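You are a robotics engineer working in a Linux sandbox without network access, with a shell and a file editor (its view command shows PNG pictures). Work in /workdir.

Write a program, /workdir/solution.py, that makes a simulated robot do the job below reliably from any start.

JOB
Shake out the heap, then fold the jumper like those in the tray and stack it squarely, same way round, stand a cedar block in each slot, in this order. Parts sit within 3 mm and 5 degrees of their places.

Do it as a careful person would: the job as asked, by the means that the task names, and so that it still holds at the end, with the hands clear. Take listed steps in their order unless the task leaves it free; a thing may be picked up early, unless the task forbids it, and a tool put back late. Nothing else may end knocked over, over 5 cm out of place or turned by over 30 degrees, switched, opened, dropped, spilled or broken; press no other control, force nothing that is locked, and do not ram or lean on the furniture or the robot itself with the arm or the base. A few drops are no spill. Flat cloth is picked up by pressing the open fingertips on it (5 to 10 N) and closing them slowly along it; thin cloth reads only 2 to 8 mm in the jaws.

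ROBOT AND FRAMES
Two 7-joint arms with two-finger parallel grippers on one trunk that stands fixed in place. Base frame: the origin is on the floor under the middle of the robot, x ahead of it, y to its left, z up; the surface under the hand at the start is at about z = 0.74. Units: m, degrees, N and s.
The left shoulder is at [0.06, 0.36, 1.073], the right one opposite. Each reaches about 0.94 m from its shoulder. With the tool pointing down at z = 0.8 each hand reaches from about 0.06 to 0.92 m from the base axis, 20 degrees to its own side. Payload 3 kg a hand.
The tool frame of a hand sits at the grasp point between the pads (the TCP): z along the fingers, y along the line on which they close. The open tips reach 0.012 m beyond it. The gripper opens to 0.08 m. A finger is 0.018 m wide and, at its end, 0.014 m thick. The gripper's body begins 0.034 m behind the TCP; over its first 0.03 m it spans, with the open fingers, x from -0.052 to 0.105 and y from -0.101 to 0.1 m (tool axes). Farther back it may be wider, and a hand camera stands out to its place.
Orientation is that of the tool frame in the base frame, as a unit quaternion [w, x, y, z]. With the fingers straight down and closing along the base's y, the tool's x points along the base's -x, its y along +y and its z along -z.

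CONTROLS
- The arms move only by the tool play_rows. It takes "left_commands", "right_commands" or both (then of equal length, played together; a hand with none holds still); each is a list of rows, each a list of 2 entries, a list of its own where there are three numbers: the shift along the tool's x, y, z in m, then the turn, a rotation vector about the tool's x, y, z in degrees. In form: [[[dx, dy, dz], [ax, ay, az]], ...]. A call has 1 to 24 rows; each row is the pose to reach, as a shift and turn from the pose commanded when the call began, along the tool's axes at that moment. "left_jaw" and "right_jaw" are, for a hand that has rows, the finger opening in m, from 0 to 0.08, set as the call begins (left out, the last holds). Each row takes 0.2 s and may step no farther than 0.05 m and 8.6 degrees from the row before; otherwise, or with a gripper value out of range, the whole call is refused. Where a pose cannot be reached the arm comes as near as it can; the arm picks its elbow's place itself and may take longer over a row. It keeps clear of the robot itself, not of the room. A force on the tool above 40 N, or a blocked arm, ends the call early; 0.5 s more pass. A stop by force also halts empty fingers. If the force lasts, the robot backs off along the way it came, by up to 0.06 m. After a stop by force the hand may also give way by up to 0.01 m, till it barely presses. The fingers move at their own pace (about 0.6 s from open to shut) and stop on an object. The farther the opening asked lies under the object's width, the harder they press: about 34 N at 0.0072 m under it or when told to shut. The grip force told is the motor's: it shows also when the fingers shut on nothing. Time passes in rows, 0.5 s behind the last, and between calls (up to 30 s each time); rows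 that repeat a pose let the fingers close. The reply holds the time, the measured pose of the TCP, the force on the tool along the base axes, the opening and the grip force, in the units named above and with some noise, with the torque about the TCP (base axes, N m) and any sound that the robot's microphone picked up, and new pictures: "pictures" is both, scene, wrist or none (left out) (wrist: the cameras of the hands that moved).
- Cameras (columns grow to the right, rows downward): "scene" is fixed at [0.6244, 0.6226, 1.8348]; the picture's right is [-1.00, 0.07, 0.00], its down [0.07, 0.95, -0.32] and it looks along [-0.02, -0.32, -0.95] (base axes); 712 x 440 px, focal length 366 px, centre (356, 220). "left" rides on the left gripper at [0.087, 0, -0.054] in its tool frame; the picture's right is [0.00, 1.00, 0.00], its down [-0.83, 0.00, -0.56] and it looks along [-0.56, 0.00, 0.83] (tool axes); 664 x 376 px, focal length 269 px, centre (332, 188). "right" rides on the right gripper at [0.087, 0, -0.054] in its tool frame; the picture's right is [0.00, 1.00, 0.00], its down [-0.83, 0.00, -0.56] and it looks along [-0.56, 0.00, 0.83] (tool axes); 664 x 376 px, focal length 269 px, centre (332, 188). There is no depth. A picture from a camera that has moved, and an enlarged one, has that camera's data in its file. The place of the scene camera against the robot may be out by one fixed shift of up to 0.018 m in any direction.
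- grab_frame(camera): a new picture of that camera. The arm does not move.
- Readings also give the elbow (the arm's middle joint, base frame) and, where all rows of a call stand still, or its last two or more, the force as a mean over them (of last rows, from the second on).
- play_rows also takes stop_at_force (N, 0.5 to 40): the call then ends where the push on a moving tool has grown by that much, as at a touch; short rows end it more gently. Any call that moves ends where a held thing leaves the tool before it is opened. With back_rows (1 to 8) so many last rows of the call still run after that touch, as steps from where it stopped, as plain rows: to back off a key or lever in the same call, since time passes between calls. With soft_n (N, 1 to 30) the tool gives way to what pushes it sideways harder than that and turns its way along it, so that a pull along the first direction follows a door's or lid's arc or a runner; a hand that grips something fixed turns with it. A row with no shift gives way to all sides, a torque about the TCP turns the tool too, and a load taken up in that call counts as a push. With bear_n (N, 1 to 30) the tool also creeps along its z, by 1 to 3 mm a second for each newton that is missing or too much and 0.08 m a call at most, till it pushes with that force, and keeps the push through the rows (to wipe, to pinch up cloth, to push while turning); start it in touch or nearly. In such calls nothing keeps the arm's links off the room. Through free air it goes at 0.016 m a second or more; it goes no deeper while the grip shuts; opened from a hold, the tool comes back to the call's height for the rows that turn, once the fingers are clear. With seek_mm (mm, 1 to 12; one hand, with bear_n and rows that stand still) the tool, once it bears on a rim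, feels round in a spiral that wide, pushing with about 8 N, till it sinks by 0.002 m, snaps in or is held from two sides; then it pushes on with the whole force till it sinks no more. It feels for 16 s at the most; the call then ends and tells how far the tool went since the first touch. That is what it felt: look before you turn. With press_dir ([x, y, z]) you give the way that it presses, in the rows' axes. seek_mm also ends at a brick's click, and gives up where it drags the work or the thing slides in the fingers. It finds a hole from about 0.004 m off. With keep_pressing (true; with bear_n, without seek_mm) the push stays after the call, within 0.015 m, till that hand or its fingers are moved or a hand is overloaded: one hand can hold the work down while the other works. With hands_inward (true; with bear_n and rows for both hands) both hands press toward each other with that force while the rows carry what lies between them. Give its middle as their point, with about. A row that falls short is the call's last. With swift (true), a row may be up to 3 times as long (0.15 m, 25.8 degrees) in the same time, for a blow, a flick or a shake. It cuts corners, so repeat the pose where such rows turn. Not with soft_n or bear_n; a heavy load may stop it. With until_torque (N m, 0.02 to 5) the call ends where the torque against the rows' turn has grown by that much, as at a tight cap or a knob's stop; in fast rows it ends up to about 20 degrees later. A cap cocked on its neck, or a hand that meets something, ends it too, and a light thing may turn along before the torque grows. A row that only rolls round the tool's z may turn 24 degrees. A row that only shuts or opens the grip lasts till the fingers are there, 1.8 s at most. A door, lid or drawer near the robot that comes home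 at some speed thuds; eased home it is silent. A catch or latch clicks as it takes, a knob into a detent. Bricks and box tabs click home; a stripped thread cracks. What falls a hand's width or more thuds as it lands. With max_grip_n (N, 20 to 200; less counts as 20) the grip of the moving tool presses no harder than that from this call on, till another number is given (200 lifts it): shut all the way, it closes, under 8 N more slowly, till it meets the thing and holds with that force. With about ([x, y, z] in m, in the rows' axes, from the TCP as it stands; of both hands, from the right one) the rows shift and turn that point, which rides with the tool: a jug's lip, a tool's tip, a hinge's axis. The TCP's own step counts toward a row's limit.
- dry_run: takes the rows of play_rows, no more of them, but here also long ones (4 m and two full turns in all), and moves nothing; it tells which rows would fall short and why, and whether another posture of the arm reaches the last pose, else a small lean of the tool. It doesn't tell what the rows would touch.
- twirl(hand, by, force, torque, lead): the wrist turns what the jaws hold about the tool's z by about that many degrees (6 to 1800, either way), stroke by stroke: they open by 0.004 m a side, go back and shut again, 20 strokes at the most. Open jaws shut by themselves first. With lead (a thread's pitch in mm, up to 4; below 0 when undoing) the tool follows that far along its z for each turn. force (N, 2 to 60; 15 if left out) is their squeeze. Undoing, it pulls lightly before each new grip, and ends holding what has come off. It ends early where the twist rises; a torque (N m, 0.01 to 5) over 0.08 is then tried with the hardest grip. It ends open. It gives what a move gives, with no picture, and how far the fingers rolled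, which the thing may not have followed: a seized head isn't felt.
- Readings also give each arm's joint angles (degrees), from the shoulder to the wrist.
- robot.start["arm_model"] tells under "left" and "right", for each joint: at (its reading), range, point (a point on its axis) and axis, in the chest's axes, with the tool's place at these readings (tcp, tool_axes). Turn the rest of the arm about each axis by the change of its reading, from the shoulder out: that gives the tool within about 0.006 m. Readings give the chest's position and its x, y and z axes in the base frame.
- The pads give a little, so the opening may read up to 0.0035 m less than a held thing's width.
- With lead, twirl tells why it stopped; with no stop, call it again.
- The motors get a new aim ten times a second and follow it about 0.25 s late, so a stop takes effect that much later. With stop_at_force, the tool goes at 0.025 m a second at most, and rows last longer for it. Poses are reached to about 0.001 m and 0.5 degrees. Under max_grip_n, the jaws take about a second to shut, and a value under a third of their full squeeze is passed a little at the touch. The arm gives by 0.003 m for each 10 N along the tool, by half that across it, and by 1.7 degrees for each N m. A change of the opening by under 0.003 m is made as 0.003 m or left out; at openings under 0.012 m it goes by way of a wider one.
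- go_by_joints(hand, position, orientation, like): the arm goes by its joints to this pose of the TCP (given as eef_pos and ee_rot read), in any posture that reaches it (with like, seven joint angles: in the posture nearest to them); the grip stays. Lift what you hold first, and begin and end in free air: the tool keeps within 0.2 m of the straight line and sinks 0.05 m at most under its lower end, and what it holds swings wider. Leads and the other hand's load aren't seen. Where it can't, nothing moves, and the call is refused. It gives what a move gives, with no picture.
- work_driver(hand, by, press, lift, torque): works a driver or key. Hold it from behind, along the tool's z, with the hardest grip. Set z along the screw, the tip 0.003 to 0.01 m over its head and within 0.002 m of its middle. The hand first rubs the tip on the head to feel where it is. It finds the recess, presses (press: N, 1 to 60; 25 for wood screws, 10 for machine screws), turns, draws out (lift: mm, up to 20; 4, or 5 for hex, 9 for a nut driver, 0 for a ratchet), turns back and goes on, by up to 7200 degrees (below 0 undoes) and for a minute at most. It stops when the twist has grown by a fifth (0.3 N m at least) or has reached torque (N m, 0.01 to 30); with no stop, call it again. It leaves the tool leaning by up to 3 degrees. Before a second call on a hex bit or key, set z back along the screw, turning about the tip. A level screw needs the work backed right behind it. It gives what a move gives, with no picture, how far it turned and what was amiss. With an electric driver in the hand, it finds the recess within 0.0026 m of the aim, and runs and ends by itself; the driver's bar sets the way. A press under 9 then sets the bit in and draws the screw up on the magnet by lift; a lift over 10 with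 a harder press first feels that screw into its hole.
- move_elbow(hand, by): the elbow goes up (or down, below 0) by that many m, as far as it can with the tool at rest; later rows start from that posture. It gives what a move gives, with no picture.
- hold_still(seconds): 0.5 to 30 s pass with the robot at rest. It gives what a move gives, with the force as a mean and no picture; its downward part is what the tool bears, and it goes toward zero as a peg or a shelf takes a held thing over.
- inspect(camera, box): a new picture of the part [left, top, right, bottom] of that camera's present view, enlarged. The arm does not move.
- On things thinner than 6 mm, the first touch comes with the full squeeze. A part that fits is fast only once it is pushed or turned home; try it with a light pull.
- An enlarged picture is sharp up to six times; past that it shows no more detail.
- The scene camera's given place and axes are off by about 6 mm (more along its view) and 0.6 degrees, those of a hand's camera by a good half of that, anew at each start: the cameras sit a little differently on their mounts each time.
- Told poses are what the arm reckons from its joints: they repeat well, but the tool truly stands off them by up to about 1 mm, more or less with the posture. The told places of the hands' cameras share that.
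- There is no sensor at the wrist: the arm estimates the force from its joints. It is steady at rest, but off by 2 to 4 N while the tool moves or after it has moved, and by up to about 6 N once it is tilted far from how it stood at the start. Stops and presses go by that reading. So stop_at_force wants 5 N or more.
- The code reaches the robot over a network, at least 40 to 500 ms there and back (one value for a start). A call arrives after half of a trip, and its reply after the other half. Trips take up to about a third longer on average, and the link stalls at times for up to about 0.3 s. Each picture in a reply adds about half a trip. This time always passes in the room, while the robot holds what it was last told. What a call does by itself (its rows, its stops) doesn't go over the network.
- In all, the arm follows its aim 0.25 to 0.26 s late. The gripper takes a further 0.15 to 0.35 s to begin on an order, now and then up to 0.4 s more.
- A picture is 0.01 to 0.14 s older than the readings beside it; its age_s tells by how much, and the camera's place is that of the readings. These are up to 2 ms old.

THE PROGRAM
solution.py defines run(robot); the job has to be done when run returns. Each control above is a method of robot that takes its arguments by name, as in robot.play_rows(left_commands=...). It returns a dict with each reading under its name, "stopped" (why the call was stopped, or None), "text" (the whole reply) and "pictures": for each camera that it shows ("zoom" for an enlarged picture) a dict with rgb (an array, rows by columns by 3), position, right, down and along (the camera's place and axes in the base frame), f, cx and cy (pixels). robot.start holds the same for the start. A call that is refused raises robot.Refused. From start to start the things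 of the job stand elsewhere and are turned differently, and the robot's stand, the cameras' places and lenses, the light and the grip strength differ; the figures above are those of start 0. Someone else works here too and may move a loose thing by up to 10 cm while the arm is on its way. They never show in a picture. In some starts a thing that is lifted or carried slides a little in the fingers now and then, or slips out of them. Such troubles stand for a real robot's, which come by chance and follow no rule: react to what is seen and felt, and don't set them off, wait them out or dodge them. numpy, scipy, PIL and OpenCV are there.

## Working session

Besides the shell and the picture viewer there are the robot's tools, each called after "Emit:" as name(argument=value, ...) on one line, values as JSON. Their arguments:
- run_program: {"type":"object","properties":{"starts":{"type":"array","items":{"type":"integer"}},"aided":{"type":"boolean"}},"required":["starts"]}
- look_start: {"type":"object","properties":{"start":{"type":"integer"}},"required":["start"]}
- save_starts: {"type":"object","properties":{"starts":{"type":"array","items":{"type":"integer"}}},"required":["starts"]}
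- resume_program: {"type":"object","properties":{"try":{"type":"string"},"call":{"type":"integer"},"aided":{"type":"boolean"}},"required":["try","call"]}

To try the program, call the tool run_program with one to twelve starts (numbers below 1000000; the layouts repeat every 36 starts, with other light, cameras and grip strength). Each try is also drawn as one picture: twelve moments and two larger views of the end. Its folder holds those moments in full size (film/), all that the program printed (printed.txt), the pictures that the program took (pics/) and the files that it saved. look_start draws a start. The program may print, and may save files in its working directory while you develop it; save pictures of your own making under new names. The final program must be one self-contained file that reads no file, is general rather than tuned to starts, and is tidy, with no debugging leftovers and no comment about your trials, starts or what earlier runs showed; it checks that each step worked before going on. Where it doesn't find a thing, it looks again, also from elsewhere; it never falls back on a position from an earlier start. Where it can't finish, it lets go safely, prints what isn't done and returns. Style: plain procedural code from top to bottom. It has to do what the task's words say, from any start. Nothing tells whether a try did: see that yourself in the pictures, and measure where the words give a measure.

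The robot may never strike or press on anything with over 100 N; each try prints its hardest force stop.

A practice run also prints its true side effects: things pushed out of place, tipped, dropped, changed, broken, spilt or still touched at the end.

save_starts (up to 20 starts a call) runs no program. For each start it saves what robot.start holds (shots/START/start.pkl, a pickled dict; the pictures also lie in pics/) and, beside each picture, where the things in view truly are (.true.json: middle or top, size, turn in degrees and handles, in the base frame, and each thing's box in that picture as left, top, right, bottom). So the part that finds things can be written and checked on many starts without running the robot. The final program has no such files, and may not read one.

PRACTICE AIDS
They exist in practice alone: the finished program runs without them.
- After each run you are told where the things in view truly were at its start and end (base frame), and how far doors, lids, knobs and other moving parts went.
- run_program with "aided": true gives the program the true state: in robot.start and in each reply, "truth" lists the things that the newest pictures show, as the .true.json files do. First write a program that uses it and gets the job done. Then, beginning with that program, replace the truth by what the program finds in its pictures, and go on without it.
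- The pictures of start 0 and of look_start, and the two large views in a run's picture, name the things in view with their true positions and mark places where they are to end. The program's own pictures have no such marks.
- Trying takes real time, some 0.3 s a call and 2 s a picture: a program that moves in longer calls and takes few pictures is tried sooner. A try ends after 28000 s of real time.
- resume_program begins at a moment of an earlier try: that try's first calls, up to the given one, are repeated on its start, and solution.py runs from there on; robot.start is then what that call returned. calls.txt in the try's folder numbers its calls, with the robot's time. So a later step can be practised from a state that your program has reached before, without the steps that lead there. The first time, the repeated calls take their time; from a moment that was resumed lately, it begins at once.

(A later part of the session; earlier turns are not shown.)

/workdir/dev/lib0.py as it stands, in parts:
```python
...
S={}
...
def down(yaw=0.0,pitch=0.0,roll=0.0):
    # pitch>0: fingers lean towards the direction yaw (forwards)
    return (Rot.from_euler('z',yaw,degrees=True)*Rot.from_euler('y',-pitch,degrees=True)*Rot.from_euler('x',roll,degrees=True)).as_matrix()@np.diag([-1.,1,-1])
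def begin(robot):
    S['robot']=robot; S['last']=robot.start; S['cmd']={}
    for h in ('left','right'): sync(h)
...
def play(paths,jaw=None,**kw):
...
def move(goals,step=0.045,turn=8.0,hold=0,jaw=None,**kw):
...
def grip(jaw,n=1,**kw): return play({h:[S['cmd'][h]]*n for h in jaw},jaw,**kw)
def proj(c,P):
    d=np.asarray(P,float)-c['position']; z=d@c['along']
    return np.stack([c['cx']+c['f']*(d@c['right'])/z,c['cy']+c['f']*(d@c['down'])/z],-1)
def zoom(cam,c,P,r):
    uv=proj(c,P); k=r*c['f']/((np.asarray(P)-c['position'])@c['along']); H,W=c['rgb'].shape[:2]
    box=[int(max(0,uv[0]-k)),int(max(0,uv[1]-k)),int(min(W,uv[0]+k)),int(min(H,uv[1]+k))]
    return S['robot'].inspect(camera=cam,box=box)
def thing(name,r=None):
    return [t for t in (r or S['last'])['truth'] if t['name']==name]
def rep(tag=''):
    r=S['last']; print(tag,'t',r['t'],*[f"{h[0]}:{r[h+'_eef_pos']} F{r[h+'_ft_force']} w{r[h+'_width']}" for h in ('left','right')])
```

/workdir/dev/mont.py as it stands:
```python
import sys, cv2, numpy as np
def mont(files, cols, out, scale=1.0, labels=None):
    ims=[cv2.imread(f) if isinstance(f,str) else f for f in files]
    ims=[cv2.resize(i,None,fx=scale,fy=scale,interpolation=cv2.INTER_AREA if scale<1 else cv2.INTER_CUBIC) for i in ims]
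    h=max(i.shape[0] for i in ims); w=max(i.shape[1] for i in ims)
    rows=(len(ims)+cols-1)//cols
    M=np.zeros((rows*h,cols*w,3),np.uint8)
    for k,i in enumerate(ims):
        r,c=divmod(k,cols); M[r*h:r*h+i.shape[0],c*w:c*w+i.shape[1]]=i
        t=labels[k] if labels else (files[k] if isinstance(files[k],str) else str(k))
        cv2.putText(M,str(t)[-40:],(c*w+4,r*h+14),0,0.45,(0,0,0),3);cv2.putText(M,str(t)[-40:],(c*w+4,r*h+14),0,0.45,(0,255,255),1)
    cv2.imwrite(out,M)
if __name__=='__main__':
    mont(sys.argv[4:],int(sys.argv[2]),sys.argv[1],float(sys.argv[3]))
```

View /workdir/view/a.png

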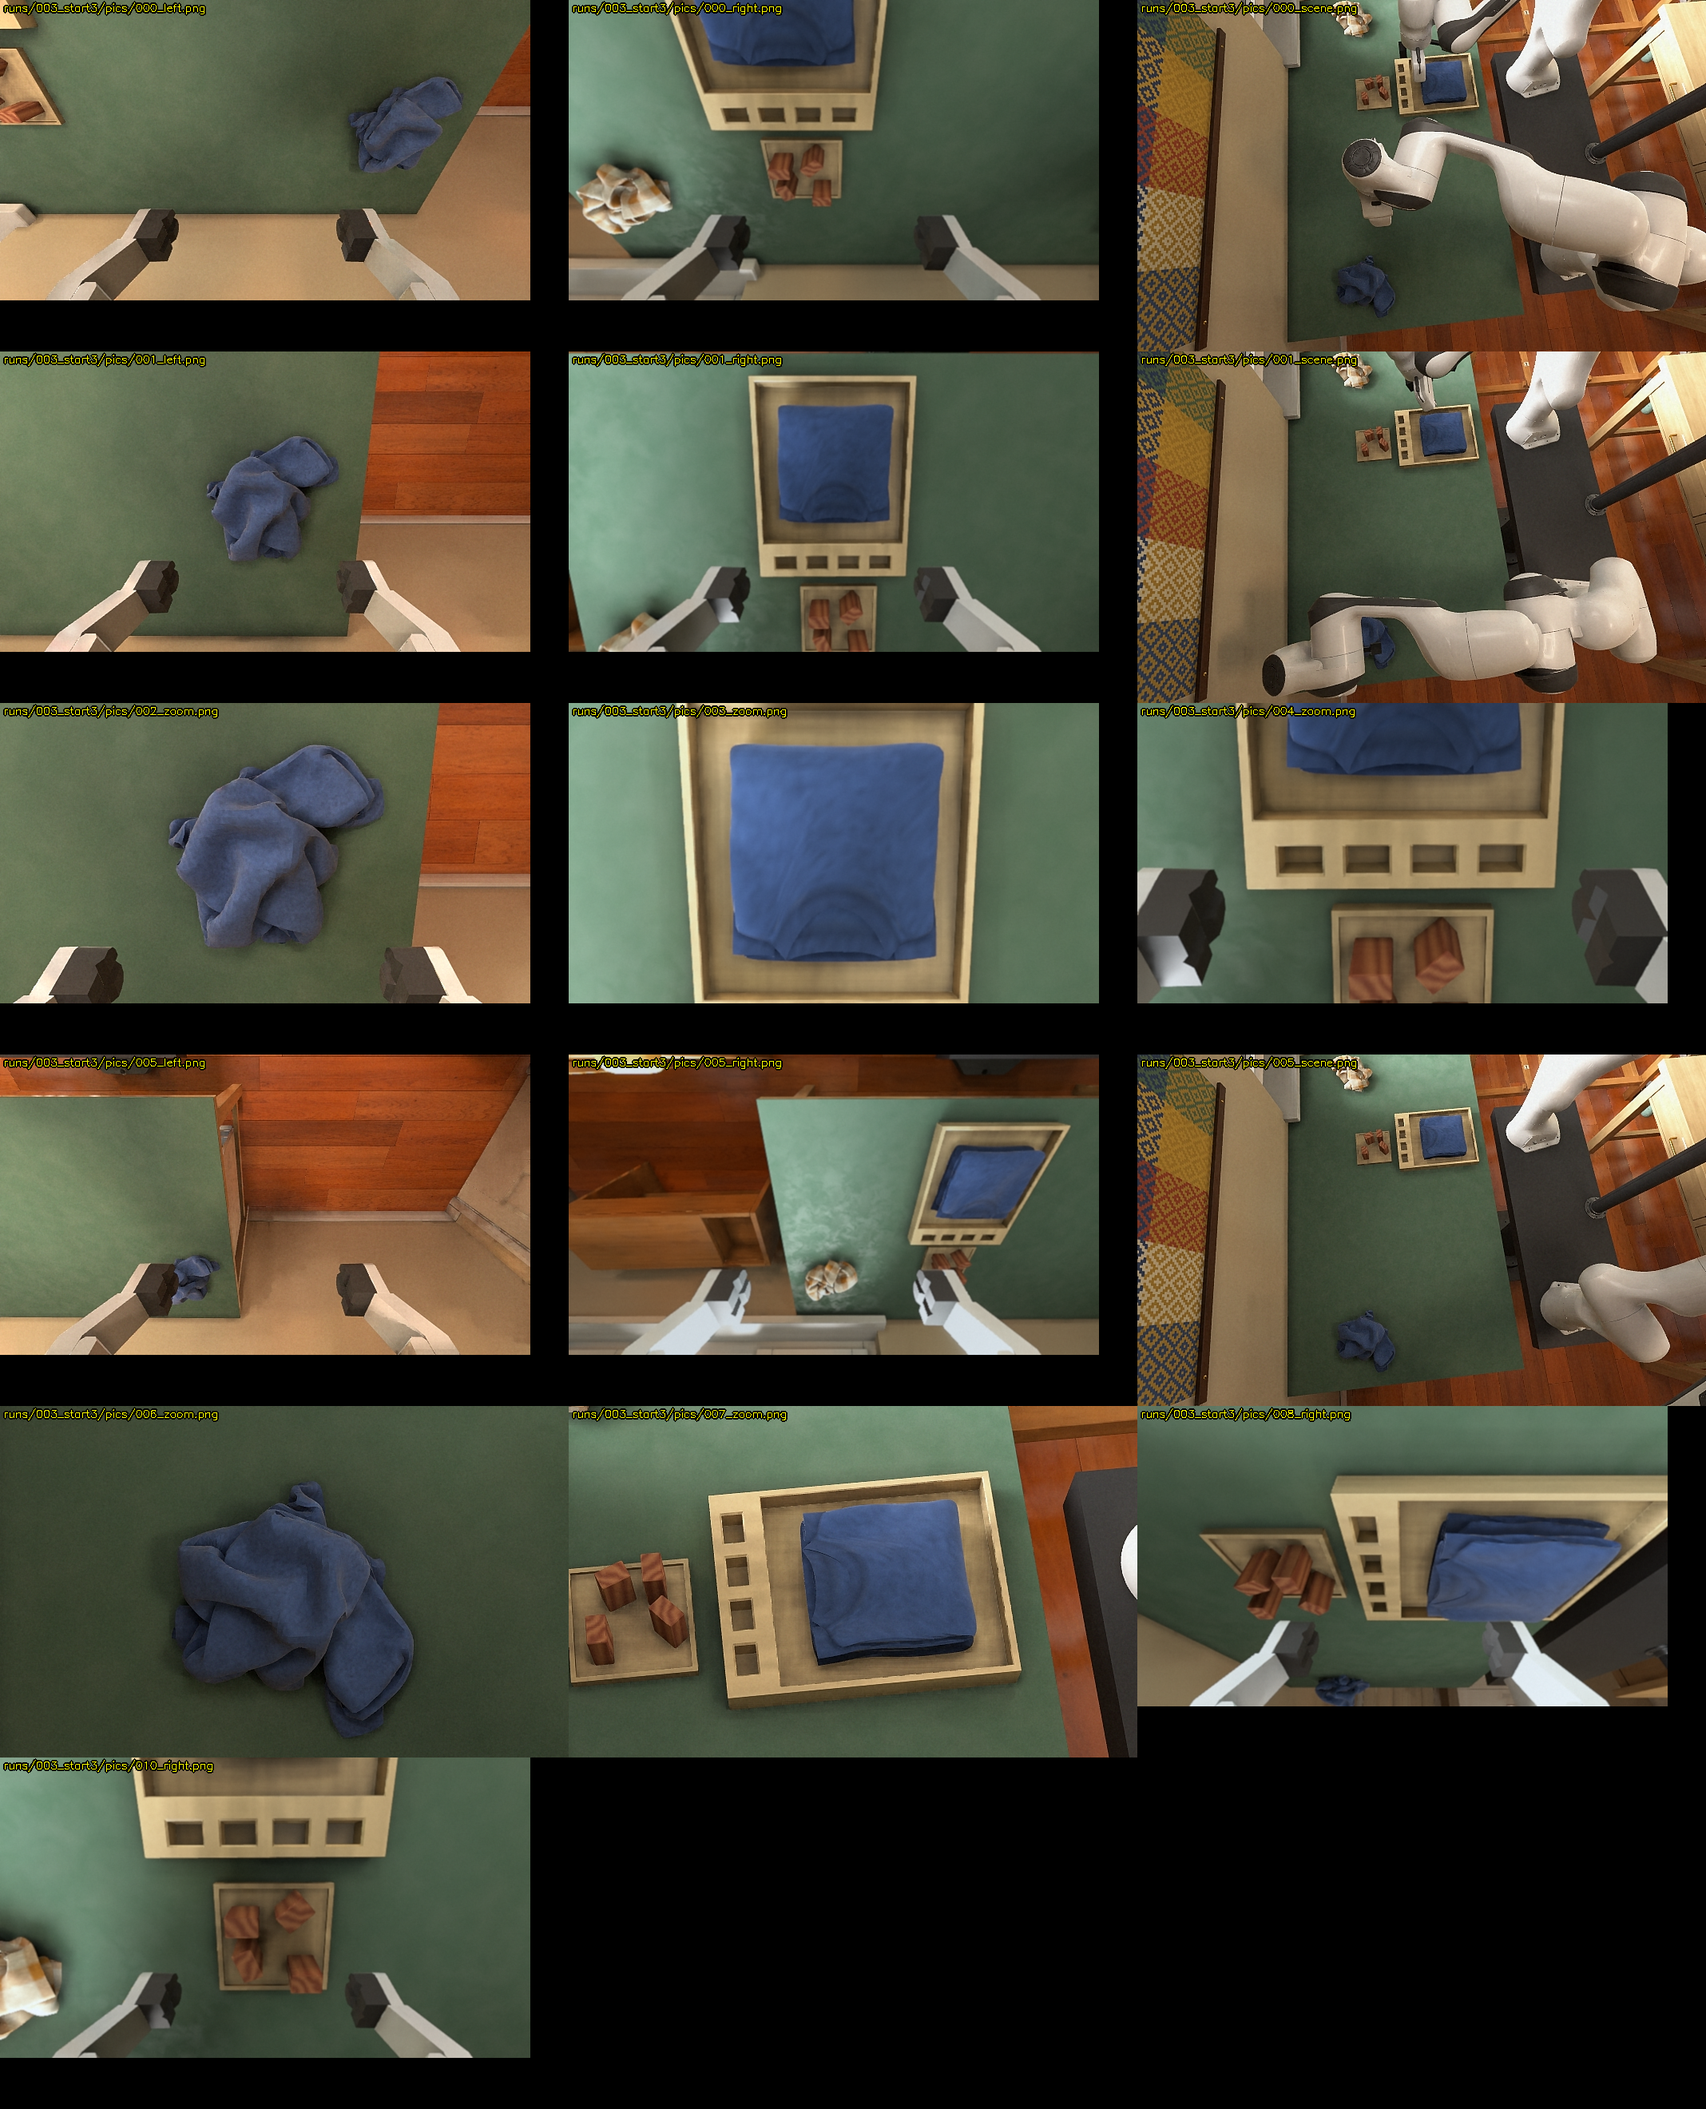

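```bash
cd /workdir; cat >> dev/lib0.py <<'E'
def jum(tag=''):
    j=thing('blue jumper')
    if j: j=j[0]; print(tag,'own',j['own_corners'],'neck',j['neck'],'open',j['lies_open'],'top',j['top_z']); return j
def pinch(goals,width=0.04,force=7,zt=0.74,start=0.02):
    # goals: hand -> (xy, R)
    move({h:([xy[0],xy[1],zt+0.10],R) for h,(xy,R) in goals.items()},jaw={h:width for h in goals})
    move({h:([xy[0],xy[1],zt+0.012+start],R) for h,(xy,R) in goals.items()},step=0.03)
    play({h:[S['cmd'][h]]*8 for h in goals},bear_n=force); rep('bear')
    play({h:[S['cmd'][h]]*8 for h in goals},jaw={h:0.0 for h in goals},bear_n=force,pictures='wrist'); rep('shut')
E
cat dev/lib0.py - > solution.py <<'E'
import time
def run(robot):
    begin(robot); t0=time.time()
    j=jum()
    c=np.array(j['centre']); h2=np.array(j['own_corners'][1]); h1=np.array(j['own_corners'][0])
    p=h2+(c-h2)/np.linalg.norm(c-h2)*0.018
    pinch({'left':(p,down(0))})
    print(time.time()-t0)
    move({'left':([p[0],p[1],0.9],None)},step=0.03,pictures='both'); jum(); rep()
    move({'left':([0.62,0.25,1.35],down(0,0)),'right':([0.55,-0.25,1.15],down(90,40))},step=0.03,pictures='both'); jum(); rep()
    print(time.time()-t0)
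    r=robot.hold_still(seconds=2)
    r=robot.grab_frame(camera='right'); S['last']=r; jum()
    print(time.time()-t0)
E
```

```text
(no output)
```

Emit:
run_program(starts=[3], aided=true)

```text
start 3: the program ran to its end; ended at 21 s after 8 calls; force stops 0; side effects: wl jumper is still touched; picture: runs/004_start3/film.png
truly, at the start (base frame, m): blue jumper middle [0.766, 0.387, 0.766], its own corners (two of the hem, then the upper outer ends) [[0.75, 0.295, 0.742], [0.703, 0.499, 0.744], [0.768, 0.441, 0.744], [0.82, 0.383, 0.741]], the middle of its top edge [0.704, 0.379, 0.742], 19% lying open; cedar block middle [0.648, -0.33, 0.773], turned -48.0 degrees; cedar block middle [0.724, -0.316, 0.773], turned -90.0 degrees; cedar block middle [0.66, -0.384, 0.773], turned -90.0 degrees; cedar block middle [0.703, -0.379, 0.773], turned 23.0 degrees; folded jumper middle [0.406, -0.358, 0.786], turned -89.0 degrees; woollens tray middle [0.432, -0.36, 0.755], turned -90.0 degrees; folded jumper middle [0.403, -0.359, 0.761], turned -91.0 degrees; cedar block board middle [0.692, -0.35, 0.746], turned -90.0 degrees
truly, at the end (base frame, m): blue jumper middle [0.633, 0.242, 1.027], its own corners (two of the hem, then the upper outer ends) [[0.72, 0.236, 0.747], [0.611, 0.253, 1.329], [0.662, 0.202, 1.187], [0.67, 0.28, 0.877]], the middle of its top edge [0.666, 0.201, 1.02], 9% lying open; cedar block middle [0.648, -0.33, 0.773], turned -48.0 degrees; cedar block middle [0.724, -0.316, 0.773], turned -90.0 degrees; cedar block middle [0.66, -0.384, 0.773], turned -90.0 degrees; cedar block middle [0.703, -0.379, 0.773], turned 23.0 degrees; folded jumper middle [0.406, -0.358, 0.786], turned -89.0 degrees; woollens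 tray middle [0.432, -0.36, 0.755], turned -90.0 degrees; cedar block board middle [0.692, -0.35, 0.746], turned -90.0 degrees
 own [[0.75, 0.295, 0.742], [0.703, 0.499, 0.744], [0.768, 0.441, 0.744], [0.82, 0.383, 0.741]] neck [0.704, 0.379, 0.742] open 0.19 top 0.83
bear t 6.7 l:[0.7123, 0.4828, 0.762] F[1.1, 0.2, 2.6] w0.0402 r:[0.516, -0.2954, 1.0112] F[-1.0, 0.3, -2.9] w0.08
shut t 10.2 l:[0.7129, 0.483, 0.7604] F[-0.4, -0.3, 6.6] w0.0051 r:[0.5159, -0.2954, 1.0112] F[-0.9, 0.2, -2.9] w0.08
82.02305316925049
 own [[0.75, 0.295, 0.742], [0.703, 0.488, 0.879], [0.779, 0.449, 0.747], [0.82, 0.383, 0.741]] neck [0.702, 0.383, 0.742] open 0.19 top 0.895
 t 12.3 l:[0.7111, 0.4836, 0.8973] F[0.5, -1.3, 0.5] w0.0047 r:[0.5162, -0.2952, 1.0111] F[0.2, 1.2, -0.8] w0.08
 own [[0.737, 0.251, 0.747], [0.611, 0.253, 1.329], [0.68, 0.224, 1.186], [0.636, 0.299, 0.877]] neck [0.68, 0.227, 1.019] open 0.1 top 1.345
 t 17.1 l:[0.6195, 0.2487, 1.3474] F[-0.8, 0.0, 0.6] w0.0047 r:[0.55, -0.2498, 1.1508] F[-0.5, -2.5, -3.3] w0.08
205.82800316810608
 own [[0.72, 0.236, 0.747], [0.611, 0.253, 1.329], [0.668, 0.207, 1.187], [0.663, 0.287, 0.877]] neck [0.671, 0.207, 1.019] open 0.09 top 1.345
237.05990433692932
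```

```bash
cd /workdir; d=$(ls -d runs/* | tail -1); python3 dev/mont.py view/a.png 3 0.8 $(ls $d/pics/*.png | tail -n +4)
```

```text
(no output)
```

View /workdir/view/a.png

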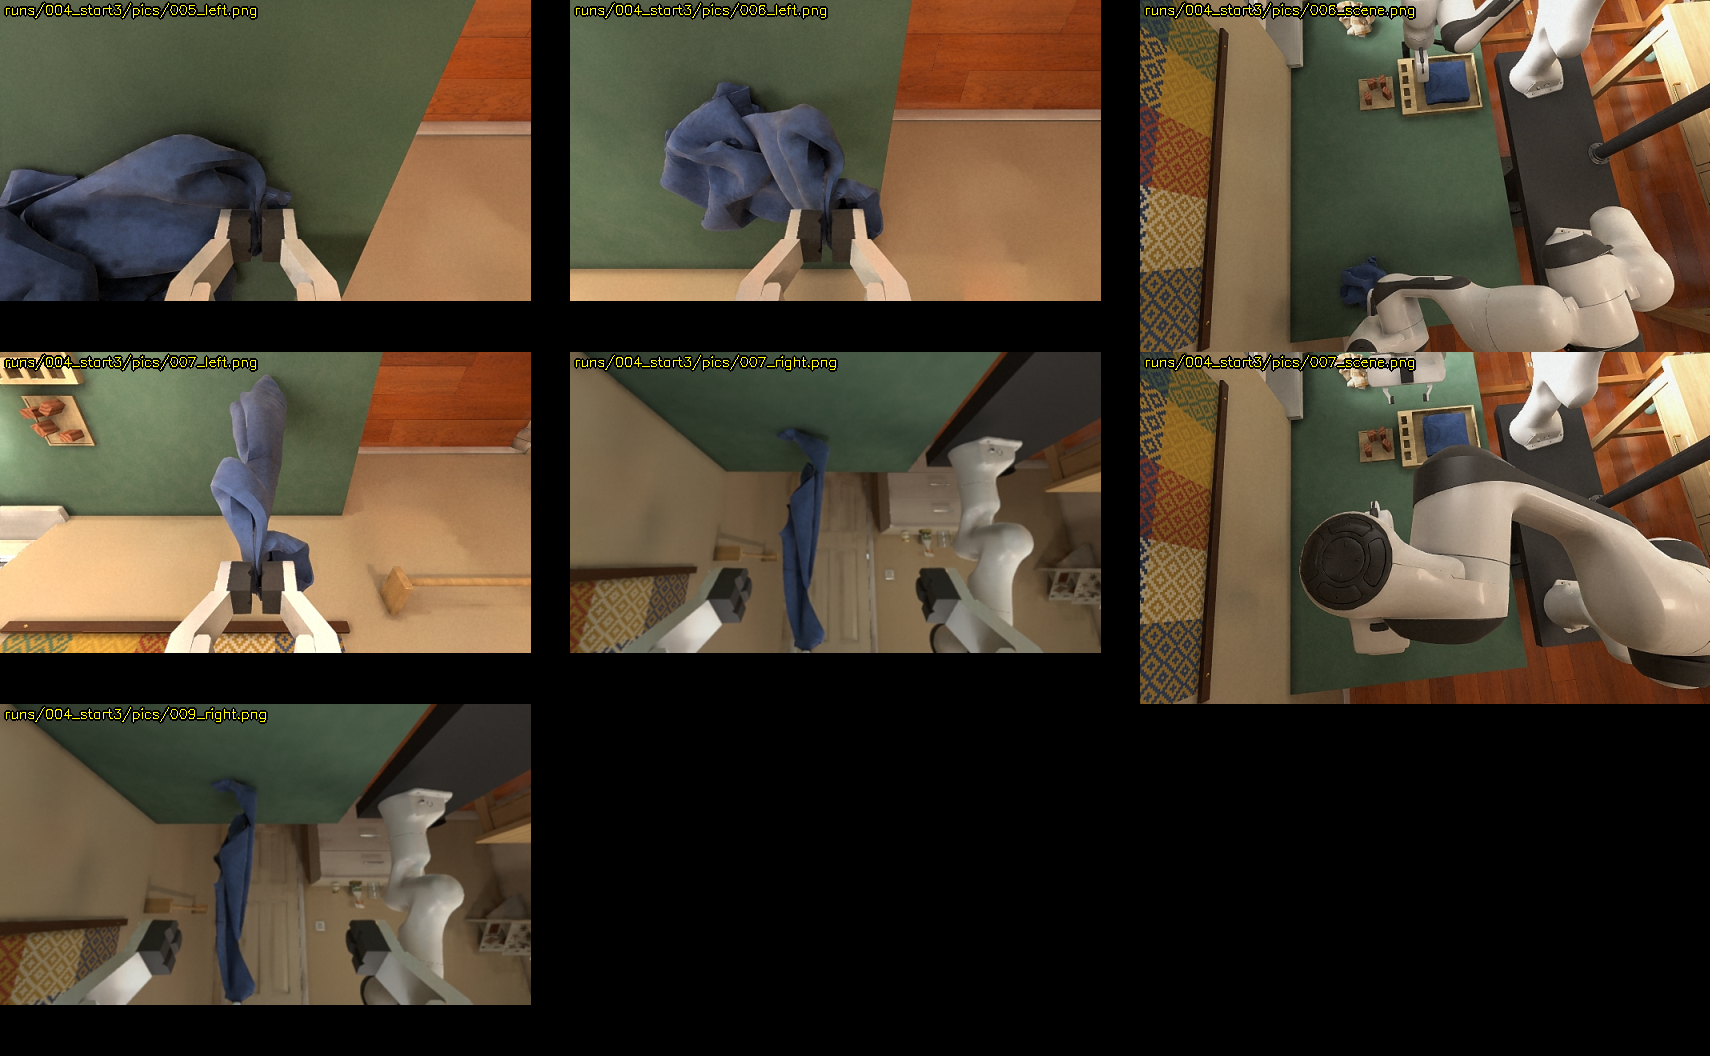

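```bash
cd /workdir; which gcc g++ cc clang tcc rustc go; python3 --version; python3 -m pip list 2>/dev/null | head -40; ls $(python3 -c "import numpy,os;print(os.path.dirname(os.path.dirname(numpy.__file__)))")
cat > dev/vis.py <<'E'
import json,cv2,numpy as np,glob,os
def load(f):
    c={k:(np.array(v) if isinstance(v,list) else v) for k,v in json.load(open(f[:-4]+'.json')).items()}
    c['rgb']=cv2.imread(f)[:,:,::-1].copy(); return c
def proj(c,P):
    d=np.asarray(P,float)-c['position']; z=d@c['along']
    return np.stack([c['cx']+c['f']*(d@c['right'])/z,c['cy']+c['f']*(d@c['down'])/z],-1)
def ortho(c,x0,x1,y0,y1,z=0.74,res=0.002,grid=0.1):
    xs=np.arange(x1,x0,-res); ys=np.arange(y1,y0,-res)
    X,Y=np.meshgrid(xs,ys,indexing='ij'); P=np.stack([X,Y,np.full_like(X,z)],-1)
    uv=proj(c,P).astype(np.float32)-0.5
    uv[((P-c['position'])@c['along'])<0.01]=-10
    im=cv2.remap(c['rgb'],uv[...,0],uv[...,1],cv2.INTER_LINEAR)[:,:,::-1].copy()
    if grid:
        for x in np.arange(np.ceil(x0/grid)*grid,x1,grid):
            r=int((x1-x)/res); cv2.putText(im,'%.2f'%x,(0,r),0,0.35,(0,255,255),1)
            for y in np.arange(np.ceil(y0/grid)*grid,y1,grid):
                k=int((y1-y)/res); cv2.drawMarker(im,(k,r),(0,255,255),cv2.MARKER_CROSS,4,1)
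        for y in np.arange(np.ceil(y0/grid)*grid,y1,grid): cv2.putText(im,'%.2f'%y,(int((y1-y)/res)-12,im.shape[0]-3),0,0.35,(0,255,255),1)
    return im
E
python3 - <<'E'
import sys; sys.path.insert(0,'dev')
from vis import *
c=load('runs/003_start3/pics/005_scene.png')
cv2.imwrite('view/a.png',ortho(c,0.1,1.15,-0.95,0.7))
E
```

```text
Python 3.13.15
OpenGL
PIL
__pycache__
absl
absl_py-2.2.2.dist-info
etils
etils-1.12.0.dist-info
fsspec
fsspec-2024.12.0.dist-info
glfw
glfw-2.10.0.dist-info
importlib_resources
importlib_resources-6.4.4.dist-info
mujoco
mujoco-3.10.0.dist-info
mujoco.libs
numpy
numpy-2.3.5.dist-info
numpy.libs
pillow-12.3.0.dist-info
pillow.libs
pyopengl-3.1.10.dist-info
scipy
scipy-1.16.1.dist-info
scipy.libs
typing_extensions-4.15.0.dist-info
typing_extensions.py
zipp
zipp-3.21.0.dist-infowhich: no gcc in (/usr/local/sbin:/usr/local/bin:/usr/sbin:/usr/bin:/sbin:/bin)
which: no g++ in (/usr/local/sbin:/usr/local/bin:/usr/sbin:/usr/bin:/sbin:/bin)
which: no cc in (/usr/local/sbin:/usr/local/bin:/usr/sbin:/usr/bin:/sbin:/bin)
which: no clang in (/usr/local/sbin:/usr/local/bin:/usr/sbin:/usr/bin:/sbin:/bin)
which: no tcc in (/usr/local/sbin:/usr/local/bin:/usr/sbin:/usr/bin:/sbin:/bin)
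which: no rustc in (/usr/local/sbin:/usr/local/bin:/usr/sbin:/usr/bin:/sbin:/bin)
which: no go in (/usr/local/sbin:/usr/local/bin:/usr/sbin:/usr/bin:/sbin:/bin)
```

View /workdir/view/a.png

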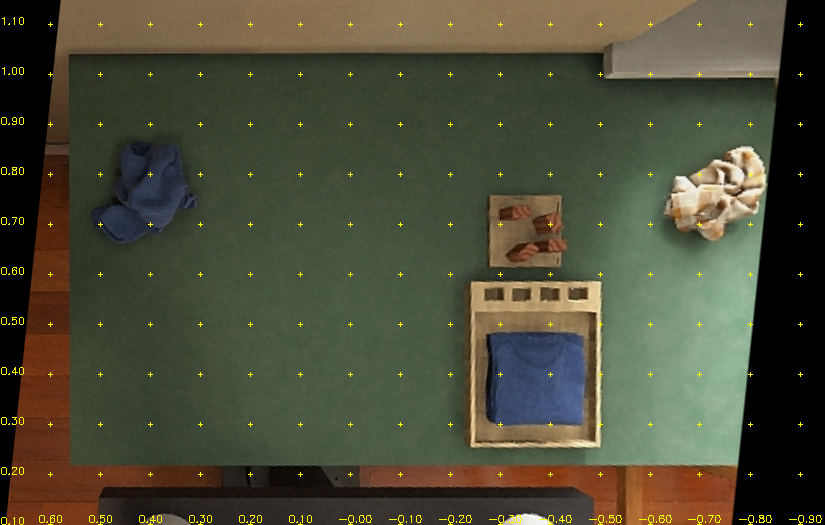

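```bash
cd /workdir; cat dev/lib0.py - > solution.py <<'E'
import time
def run(robot):
    begin(robot); t0=time.time(); print('began',time.strftime('%X'))
    j=jum(); tr=np.array(thing('woollens tray')[0]['centre']); yc=tr[1]+0.52
    c=np.array(j['centre']); h2=np.array(j['own_corners'][1])
    p=h2+(c-h2)/np.linalg.norm(c-h2)*0.012
    pinch({'left':(p,down(0))},start=0.012)
    move({'left':[([p[0]-0.05,p[1]-0.05,1.1],None),([0.5,yc-0.25,1.44],down(-30,55))],'right':([0.35,-0.55,1.1],down(0))},hold=3,pictures='scene'); jum(); rep()
    move({'left':[([0.5,yc-0.25,1.36],None),([0.5,yc-0.1,1.2],down(0,20)),([0.5,yc+0.2,1.0],down(0))]},step=0.035,pictures='both'); j=jum(); rep()
    h1=np.array(j['own_corners'][0]); print(time.time()-t0)
    r=move({'right':([h1[0],h1[1],0.92],down(0,-15))},pictures='wrist')
    pinch({'right':(h1+[0,0.012,0],down(0))},start=0.012)
    x=0.6
    move({'left':([x,yc+0.28,1.2],down(0,30)),'right':([x,yc-0.28,1.2],down(0,30))},pictures='both'); jum(); rep()
    move({'left':([x,yc+0.31,1.2],down(0,30)),'right':([x,yc-0.31,1.2],down(0,30))},step=0.01,hold=3,pictures='both'); jum(); rep()
    move({'left':[([0.7,yc+0.31,1.16],None),([0.7,yc+0.31,1.08],None),([0.36,yc+0.31,0.78],down(0))],'right':[([0.7,yc-0.31,1.16],None),([0.7,yc-0.31,1.08],None),([0.36,yc-0.31,0.78],down(0))]},step=0.035,pictures='both'); jum(); rep()
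    grip({'left':0.04,'right':0.04},3)
    move({'left':[([0.36,yc+0.31,0.9],None),([0.25,0.65,1.15],None)],'right':[([0.36,yc-0.31,0.95],None),([0.3,-0.6,1.15],None)]},pictures='scene'); jum()
    zoom('scene',S['last']['pictures']['scene'],[0.55,yc,0.74],0.35)
    print(time.time()-t0)
E
```

```text
(no output)
```

Emit:
run_program(starts=[3,2,7,8], aided=true)

```text
start 3: the program ran to its end; ended at 55 s after 18 calls; force stops 0; side effects: none; picture: runs/005_start3/film.png
truly, at the start (base frame, m): blue jumper middle [0.766, 0.387, 0.766], its own corners (two of the hem, then the upper outer ends) [[0.75, 0.295, 0.742], [0.703, 0.499, 0.744], [0.768, 0.441, 0.744], [0.82, 0.383, 0.741]], the middle of its top edge [0.704, 0.379, 0.742], 19% lying open; cedar block middle [0.648, -0.33, 0.773], turned -48.0 degrees; cedar block middle [0.724, -0.316, 0.773], turned -90.0 degrees; cedar block middle [0.66, -0.384, 0.773], turned -90.0 degrees; cedar block middle [0.703, -0.379, 0.773], turned 23.0 degrees; folded jumper middle [0.406, -0.358, 0.786], turned -89.0 degrees; woollens tray middle [0.432, -0.36, 0.755], turned -90.0 degrees; folded jumper middle [0.403, -0.359, 0.761], turned -91.0 degrees; cedar block board middle [0.692, -0.35, 0.746], turned -90.0 degrees
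truly, at the end (base frame, m): blue jumper middle [0.466, 0.191, 0.746], its own corners (two of the hem, then the upper outer ends) [[0.311, -0.15, 0.754], [0.332, 0.496, 0.746], [0.499, 0.367, 0.743], [0.532, 0.042, 0.741]], the middle of its top edge [0.56, 0.209, 0.742], 68% lying open; cedar block middle [0.648, -0.33, 0.773], turned -48.0 degrees; cedar block middle [0.724, -0.316, 0.773], turned -90.0 degrees; cedar block middle [0.66, -0.384, 0.773], turned -90.0 degrees; cedar block middle [0.703, -0.379, 0.773], turned 23.0 degrees; folded jumper middle [0.406, -0.358, 0.786], turned -89.0 degrees
began 01:19:19
 own [[0.75, 0.295, 0.742], [0.703, 0.499, 0.744], [0.768, 0.441, 0.744], [0.82, 0.383, 0.741]] neck [0.704, 0.379, 0.742] open 0.19 top 0.83
bear t 6.7 l:[0.7099, 0.4886, 0.7585] F[-1.2, 0.7, 6.8] w0.0402 r:[0.5158, -0.2955, 1.0112] F[-0.2, 0.9, -1.5] w0.08
shut t 9.8 l:[0.7101, 0.4878, 0.759] F[-0.9, -1.0, 7.6] w0.0043 r:[0.5157, -0.2955, 1.0113] F[-0.1, 0.8, -1.3] w0.08
 own [[0.491, -0.168, 0.766], [0.512, -0.09, 1.425], [0.523, -0.152, 1.293], [0.581, -0.124, 0.981]] neck [0.536, -0.171, 1.127] open 0.08 top 1.449
 t 17.1 l:[0.5036, -0.0871, 1.4393] F[0.6, -0.3, 2.6] w0.0039 r:[0.3492, -0.5499, 1.1001] F[-2.1, -1.2, -1.9] w0.08
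 own [[0.516, -0.136, 0.75], [0.494, 0.363, 0.983], [0.523, 0.318, 0.826], [0.533, 0.062, 0.741]] neck [0.517, 0.223, 0.742] open 0.34 top 0.993
 t 22.6 l:[0.5001, 0.3613, 0.9979] F[-0.1, -0.2, 1.8] w0.0039 r:[0.3493, -0.5496, 1.1002] F[-1.4, -0.6, -1.7] w0.08
323.28465247154236
bear t 32.9 l:[0.5002, 0.3609, 0.998] F[-0.4, -0.8, 1.7] w0.0039 r:[0.517, -0.1239, 0.7538] F[-3.6, -1.2, 7.5] w0.0398
shut t 36.0 l:[0.5002, 0.3609, 0.998] F[-0.5, -0.8, 1.7] w0.0039 r:[0.517, -0.1231, 0.754] F[-2.0, 0.9, 5.6] w0.0023
 own [[0.601, -0.121, 1.194], [0.603, 0.444, 1.181], [0.632, 0.362, 1.046], [0.612, 0.056, 0.967]] neck [0.625, 0.225, 0.949] open 0.24 top 1.202
 t 39.3 l:[0.6016, 0.4422, 1.1972] F[-0.8, -0.3, -1.3] w0.0039 r:[0.6007, -0.1203, 1.195] F[0.8, 2.4, -0.9] w0.0023
 own [[0.601, -0.151, 1.194], [0.603, 0.473, 1.181], [0.623, 0.37, 1.059], [0.6, 0.055, 0.991]] neck [0.613, 0.223, 0.975] open 0.21 top 1.202
 t 42.0 l:[0.6014, 0.4716, 1.1973] F[0.4, -2.5, 0.4] w0.0039 r:[0.6004, -0.1506, 1.1952] F[-0.2, 1.3, -1.4] w0.0023
 own [[0.359, -0.152, 0.774], [0.353, 0.472, 0.763], [0.498, 0.367, 0.747], [0.532, 0.042, 0.741]] neck [0.56, 0.209, 0.742] open 0.65 top 0.783
 t 47.5 l:[0.3585, 0.47, 0.7781] F[-0.2, 0.0, 2.5] w0.0039 r:[0.3587, -0.151, 0.7759] F[0.1, 1.0, -1.6] w0.0023
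 own [[0.311, -0.15, 0.754], [0.332, 0.496, 0.746], [0.499, 0.367, 0.743], [0.532, 0.042, 0.741]] neck [0.56, 0.209, 0.742] open 0.68 top 0.769
687.4612276554108

start 2: the program ran to its end; ended at 45 s after 18 calls; force stops 0; side effects: none; picture: runs/005_start2/film.png
truly, at the start (base frame, m): blue jumper middle [0.747, 0.297, 0.766], its own corners (two of the hem, then the upper outer ends) [[0.776, 0.209, 0.742], [0.639, 0.366, 0.744], [0.723, 0.345, 0.744], [0.797, 0.319, 0.741]], the middle of its top edge [0.696, 0.261, 0.742], 19% lying open; cedar block middle [0.677, -0.438, 0.773], turned 142.0 degrees; cedar block middle [0.723, -0.419, 0.773], turned -92.0 degrees; cedar block middle [0.657, -0.485, 0.773], turned -92.0 degrees; cedar block middle [0.721, -0.487, 0.773], turned -92.0 degrees; folded jumper middle [0.406, -0.458, 0.786], turned -89.0 degrees; woollens tray middle [0.432, -0.46, 0.755], turned -90.0 degrees; folded jumper middle [0.403, -0.459, 0.761], turned -91.0 degrees; cedar block board middle [0.69, -0.452, 0.746], turned -92.0 degrees
truly, at the end (base frame, m): blue jumper middle [0.479, 0.094, 0.746], its own corners (two of the hem, then the upper outer ends) [[0.367, -0.268, 0.748], [0.336, 0.376, 0.746], [0.509, 0.27, 0.741], [0.548, -0.055, 0.741]], the middle of its top edge [0.575, 0.113, 0.742], 64% lying open; cedar block middle [0.677, -0.438, 0.773], turned 142.0 degrees; cedar block middle [0.723, -0.419, 0.773], turned -92.0 degrees; cedar block middle [0.657, -0.485, 0.773], turned -92.0 degrees; cedar block middle [0.721, -0.487, 0.773], turned -92.0 degrees; folded jumper middle [0.406, -0.458, 0.786], turned -89.0 degrees; folded jumper middle [0.403, -0.459, 0.761], turned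 -91.0 degrees
began 01:19:20
 own [[0.776, 0.209, 0.742], [0.639, 0.366, 0.744], [0.723, 0.345, 0.744], [0.797, 0.319, 0.741]] neck [0.696, 0.261, 0.742] open 0.19 top 0.83
bear t 5.7 l:[0.6496, 0.3599, 0.7579] F[-1.1, 0.4, 7.1] w0.04 r:[0.5204, -0.4184, 1.1045] F[0.7, -0.7, -1.4] w0.0799
shut t 8.9 l:[0.6502, 0.3593, 0.7581] F[-0.7, 0.1, 6.1] w0.0062 r:[0.5205, -0.4184, 1.1044] F[1.2, 0.0, -2.2] w0.0799
 own [[0.501, -0.244, 0.764], [0.505, -0.192, 1.418], [0.503, -0.255, 1.296], [0.586, -0.25, 0.987]] neck [0.509, -0.275, 1.13] open 0.08 top 1.451
 t 15.2 l:[0.5021, -0.1931, 1.4338] F[-0.8, -0.1, -2.2] w0.0055 r:[0.3498, -0.5499, 1.1] F[0.4, 0.4, -0.2] w0.0799
 own [[0.475, -0.22, 0.747], [0.488, 0.261, 0.986], [0.555, 0.218, 0.836], [0.569, -0.027, 0.741]] neck [0.578, 0.114, 0.742] open 0.35 top 0.998
 t 20.0 l:[0.499, 0.2583, 0.9969] F[-0.5, 0.0, 0.0] w0.005 r:[0.3496, -0.5499, 1.1] F[1.3, 0.3, -0.4] w0.0799
254.58383297920227
bear t 27.6 l:[0.4992, 0.2584, 0.9962] F[-0.1, 0.5, -0.7] w0.005 r:[0.4753, -0.2077, 0.7545] F[-1.7, 0.7, 7.2] w0.0399
shut t 30.4 l:[0.4991, 0.2585, 0.9962] F[0.0, 0.5, -0.7] w0.005 r:[0.476, -0.2072, 0.7544] F[-0.8, 1.9, 8.5] w0.0032
 own [[0.606, -0.22, 1.193], [0.595, 0.341, 1.182], [0.647, 0.251, 1.06], [0.634, -0.048, 0.977]] neck [0.637, 0.122, 0.952] open 0.24 top 1.205
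 t 33.2 l:[0.5989, 0.3379, 1.1971] F[-0.5, -0.8, -0.6] w0.005 r:[0.5994, -0.2186, 1.1978] F[1.0, -0.9, -1.3] w0.0032
 own [[0.606, -0.249, 1.193], [0.594, 0.371, 1.181], [0.635, 0.265, 1.067], [0.621, -0.051, 1.0]] neck [0.627, 0.119, 0.98] open 0.21 top 1.204
 t 35.1 l:[0.5986, 0.3677, 1.1963] F[0.2, -0.5, -1.6] w0.005 r:[0.5998, -0.248, 1.1974] F[0.3, 1.9, 2.3] w0.0032
 own [[0.362, -0.252, 0.771], [0.347, 0.371, 0.766], [0.506, 0.27, 0.746], [0.547, -0.056, 0.741]] neck [0.575, 0.113, 0.742] open 0.61 top 0.78
 t 39.8 l:[0.3582, 0.3686, 0.7777] F[0.0, -0.1, -1.0] w0.005 r:[0.3584, -0.2506, 0.7778] F[0.9, 0.2, -0.5] w0.0032
 own [[0.367, -0.268, 0.748], [0.336, 0.376, 0.746], [0.509, 0.27, 0.741], [0.548, -0.055, 0.741]] neck [0.575, 0.113, 0.742] open 0.64 top 0.775
544.9505107402802

start 7: the program ran to its end; ended at 46 s after 18 calls; force stops 0; side effects: none; picture: runs/005_start7/film.png
truly, at the start (base frame, m): blue jumper middle [0.8, 0.309, 0.766], its own corners (two of the hem, then the upper outer ends) [[0.835, 0.223, 0.742], [0.688, 0.371, 0.744], [0.774, 0.355, 0.744], [0.848, 0.334, 0.741]], the middle of its top edge [0.751, 0.269, 0.742], 19% lying open; cedar block middle [0.71, -0.366, 0.773], turned -90.0 degrees; cedar block middle [0.774, -0.366, 0.773], turned -90.0 degrees; cedar block middle [0.693, -0.423, 0.773], turned 105.0 degrees; cedar block middle [0.74, -0.435, 0.773], turned -112.0 degrees; folded jumper middle [0.456, -0.408, 0.786], turned -89.0 degrees; folded jumper middle [0.453, -0.409, 0.761], turned -91.0 degrees; woollens tray middle [0.482, -0.41, 0.755], turned -90.0 degrees
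truly, at the end (base frame, m): blue jumper middle [0.479, 0.145, 0.746], its own corners (two of the hem, then the upper outer ends) [[0.372, -0.219, 0.747], [0.333, 0.431, 0.748], [0.507, 0.321, 0.741], [0.548, -0.004, 0.741]], the middle of its top edge [0.574, 0.165, 0.742], 65% lying open; cedar block middle [0.71, -0.366, 0.773], turned -90.0 degrees; cedar block middle [0.774, -0.366, 0.773], turned -90.0 degrees; cedar block middle [0.693, -0.423, 0.773], turned 105.0 degrees; cedar block middle [0.74, -0.435, 0.773], turned -112.0 degrees; folded jumper middle [0.456, -0.408, 0.786], turned -89.0 degrees
began 01:19:19
 own [[0.835, 0.223, 0.742], [0.688, 0.371, 0.744], [0.774, 0.355, 0.744], [0.848, 0.334, 0.741]] neck [0.751, 0.269, 0.742] open 0.19 top 0.83
bear t 6.1 l:[0.6994, 0.3649, 0.7574] F[-1.9, 1.2, 4.6] w0.04 r:[0.4027, -0.3192, 1.0983] F[0.1, 0.3, 1.1] w0.0801
shut t 9.4 l:[0.7002, 0.3643, 0.7579] F[-1.3, -0.3, 7.4] w0.005 r:[0.4025, -0.3194, 1.0983] F[-0.3, 0.2, 0.4] w0.0801
 own [[0.521, -0.169, 0.766], [0.508, -0.142, 1.417], [0.54, -0.221, 1.303], [0.591, -0.18, 0.988]] neck [0.545, -0.239, 1.136] open 0.09 top 1.452
 t 15.6 l:[0.5053, -0.1446, 1.4333] F[-2.5, 0.6, -2.1] w0.0045 r:[0.3501, -0.5497, 1.0999] F[-0.2, -0.5, -0.5] w0.0801
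 own [[0.488, -0.208, 0.748], [0.487, 0.311, 0.985], [0.522, 0.271, 0.829], [0.547, 0.02, 0.741]] neck [0.527, 0.175, 0.742] open 0.33 top 0.997
 t 20.4 l:[0.4999, 0.3073, 0.9964] F[-0.7, 0.0, 1.1] w0.0042 r:[0.35, -0.5499, 1.0998] F[-1.0, 0.3, -0.1] w0.0801
256.99525141716003
bear t 28.0 l:[0.4999, 0.3075, 0.9962] F[-1.9, -0.1, 1.7] w0.0042 r:[0.4882, -0.1956, 0.7544] F[-0.4, -1.0, 6.5] w0.0398
shut t 30.6 l:[0.4999, 0.3075, 0.9962] F[-1.8, -0.3, 1.8] w0.0042 r:[0.4883, -0.1951, 0.7544] F[0.1, 1.6, 6.8] w0.0031
 own [[0.606, -0.17, 1.191], [0.596, 0.391, 1.181], [0.643, 0.308, 1.054], [0.631, 0.001, 0.977]] neck [0.636, 0.172, 0.956] open 0.23 top 1.203
 t 33.5 l:[0.6013, 0.3876, 1.1958] F[-1.5, 0.0, -1.4] w0.0042 r:[0.6017, -0.1686, 1.1964] F[-0.1, 0.5, -0.6] w0.0031
 own [[0.605, -0.2, 1.191], [0.595, 0.42, 1.181], [0.633, 0.318, 1.065], [0.621, -0.001, 1.0]] neck [0.628, 0.169, 0.982] open 0.2 top 1.204
 t 35.3 l:[0.6004, 0.4167, 1.1965] F[-1.9, -0.7, -1.2] w0.0042 r:[0.601, -0.1987, 1.1963] F[-1.4, 0.8, -0.5] w0.0031
 own [[0.36, -0.202, 0.77], [0.345, 0.421, 0.767], [0.505, 0.321, 0.744], [0.548, -0.004, 0.741]] neck [0.574, 0.165, 0.742] open 0.63 top 0.779
 t 40.3 l:[0.3576, 0.4184, 0.778] F[-0.1, 1.9, -0.7] w0.0042 r:[0.3594, -0.2005, 0.7773] F[-0.7, 0.9, 0.0] w0.0031
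 own [[0.372, -0.219, 0.747], [0.333, 0.431, 0.748], [0.507, 0.321, 0.741], [0.548, -0.004, 0.741]] neck [0.574, 0.165, 0.742] open 0.65 top 0.775
549.0059044361115

start 8: the program ran to its end; ended at 45 s after 18 calls; force stops 0; side effects: none; picture: runs/005_start8/film.png
truly, at the start (base frame, m): blue jumper middle [0.811, 0.274, 0.766], its own corners (two of the hem, then the upper outer ends) [[0.778, 0.187, 0.742], [0.772, 0.396, 0.744], [0.823, 0.326, 0.744], [0.863, 0.259, 0.741]], the middle of its top edge [0.749, 0.278, 0.742], 19% lying open; cedar block middle [0.66, -0.416, 0.773], turned -90.0 degrees; cedar block middle [0.714, -0.433, 0.773], turned -176.0 degrees; cedar block middle [0.66, -0.484, 0.773], turned -90.0 degrees; cedar block middle [0.724, -0.484, 0.773], turned -90.0 degrees; folded jumper middle [0.406, -0.458, 0.786], turned -89.0 degrees; folded jumper middle [0.403, -0.459, 0.761], turned -91.0 degrees; woollens tray middle [0.432, -0.46, 0.755], turned -90.0 degrees; cedar block board middle [0.692, -0.45, 0.746], turned -90.0 degrees
truly, at the end (base frame, m): blue jumper middle [0.493, 0.082, 0.745], its own corners (two of the hem, then the upper outer ends) [[0.326, -0.258, 0.745], [0.339, 0.399, 0.746], [0.547, 0.25, 0.747], [0.562, -0.074, 0.741]], the middle of its top edge [0.599, 0.09, 0.742], 70% lying open; cedar block middle [0.66, -0.416, 0.773], turned -90.0 degrees; cedar block middle [0.714, -0.433, 0.773], turned -176.0 degrees; cedar block middle [0.66, -0.484, 0.773], turned -90.0 degrees; cedar block middle [0.724, -0.484, 0.773], turned -90.0 degrees; folded jumper middle [0.406, -0.458, 0.786], turned -89.0 degrees; folded jumper middle [0.403, -0.459, 0.761], turned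 -91.0 degrees; woollens tray middle [0.432, -0.46, 0.755], turned -90.0 degrees
began 01:19:19
 own [[0.778, 0.187, 0.742], [0.772, 0.396, 0.744], [0.823, 0.326, 0.744], [0.863, 0.259, 0.741]] neck [0.749, 0.278, 0.742] open 0.19 top 0.83
bear t 6.0 l:[0.777, 0.3845, 0.7593] F[-1.0, 1.3, 6.0] w0.04 r:[0.458, -0.4684, 1.008] F[-0.2, 1.0, 0.2] w0.08
shut t 8.6 l:[0.7772, 0.3845, 0.7597] F[-0.2, -1.1, 7.1] w0.0033 r:[0.458, -0.4684, 1.008] F[-0.1, 1.0, 0.3] w0.08
 own [[0.551, -0.188, 0.747], [0.514, -0.199, 1.424], [0.52, -0.254, 1.187], [0.499, -0.165, 0.91]] neck [0.557, -0.199, 1.039] open 0.09 top 1.445
 t 14.9 l:[0.5034, -0.1938, 1.4358] F[2.0, -1.4, 2.1] w0.0032 r:[0.3496, -0.5498, 1.0999] F[0.0, 0.2, -0.8] w0.08
 own [[0.549, -0.188, 0.748], [0.496, 0.259, 0.981], [0.472, 0.18, 0.759], [0.474, -0.108, 0.741]] neck [0.485, 0.051, 0.742] open 0.38 top 0.992
 t 19.7 l:[0.4994, 0.2575, 0.9975] F[2.5, -1.2, 0.8] w0.0031 r:[0.3495, -0.55, 1.0999] F[0.0, 0.4, -1.2] w0.08
231.77535796165466
bear t 27.4 l:[0.4994, 0.2576, 0.9973] F[2.0, -0.1, 0.8] w0.0031 r:[0.5493, -0.1759, 0.7541] F[0.0, -1.6, 7.1] w0.0401
shut t 30.1 l:[0.4994, 0.2576, 0.9973] F[2.0, 0.0, 0.9] w0.0031 r:[0.5498, -0.1765, 0.7543] F[0.9, -1.6, 6.3] w0.0025
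 own [[0.604, -0.222, 1.188], [0.606, 0.339, 1.181], [0.603, 0.246, 0.955], [0.597, -0.07, 0.93]] neck [0.598, 0.094, 0.887] open 0.2 top 1.198
 t 32.9 l:[0.6004, 0.3377, 1.1964] F[1.5, -0.5, 1.6] w0.0031 r:[0.6011, -0.2212, 1.1961] F[-0.3, 0.3, -0.8] w0.0025
 own [[0.604, -0.251, 1.188], [0.606, 0.368, 1.181], [0.596, 0.25, 0.968], [0.593, -0.072, 0.948]] neck [0.594, 0.094, 0.909] open 0.17 top 1.199
 t 34.8 l:[0.6002, 0.367, 1.1968] F[2.4, -1.5, 1.9] w0.0031 r:[0.6007, -0.2504, 1.1959] F[-0.1, 0.9, 0.6] w0.0025
 own [[0.357, -0.25, 0.768], [0.355, 0.369, 0.763], [0.546, 0.25, 0.748], [0.561, -0.075, 0.742]] neck [0.599, 0.09, 0.742] open 0.67 top 0.778
 t 39.5 l:[0.3576, 0.3686, 0.7791] F[0.6, 0.1, 1.3] w0.0031 r:[0.3585, -0.2502, 0.7768] F[1.2, 1.3, 0.4] w0.0024
 own [[0.326, -0.258, 0.745], [0.339, 0.399, 0.746], [0.547, 0.25, 0.747], [0.562, -0.074, 0.741]] neck [0.599, 0.09, 0.742] open 0.7 top 0.77
475.8907959461212
```

```bash
cd /workdir; ls runs; grep began runs/*/printed.txt; python3 dev/mont.py view/a.png 2 1 $(for d in $(ls -d runs/* | tail -4); do ls $d/pics/*zoom.png | tail -1; done)
```

```text
003_start3
004_start3
005_start2
005_start3
005_start7
005_start8
runs/005_start2/printed.txt:began 01:19:20
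runs/005_start3/printed.txt:began 01:19:19
runs/005_start7/printed.txt:began 01:19:19
runs/005_start8/printed.txt:began 01:19:19
```

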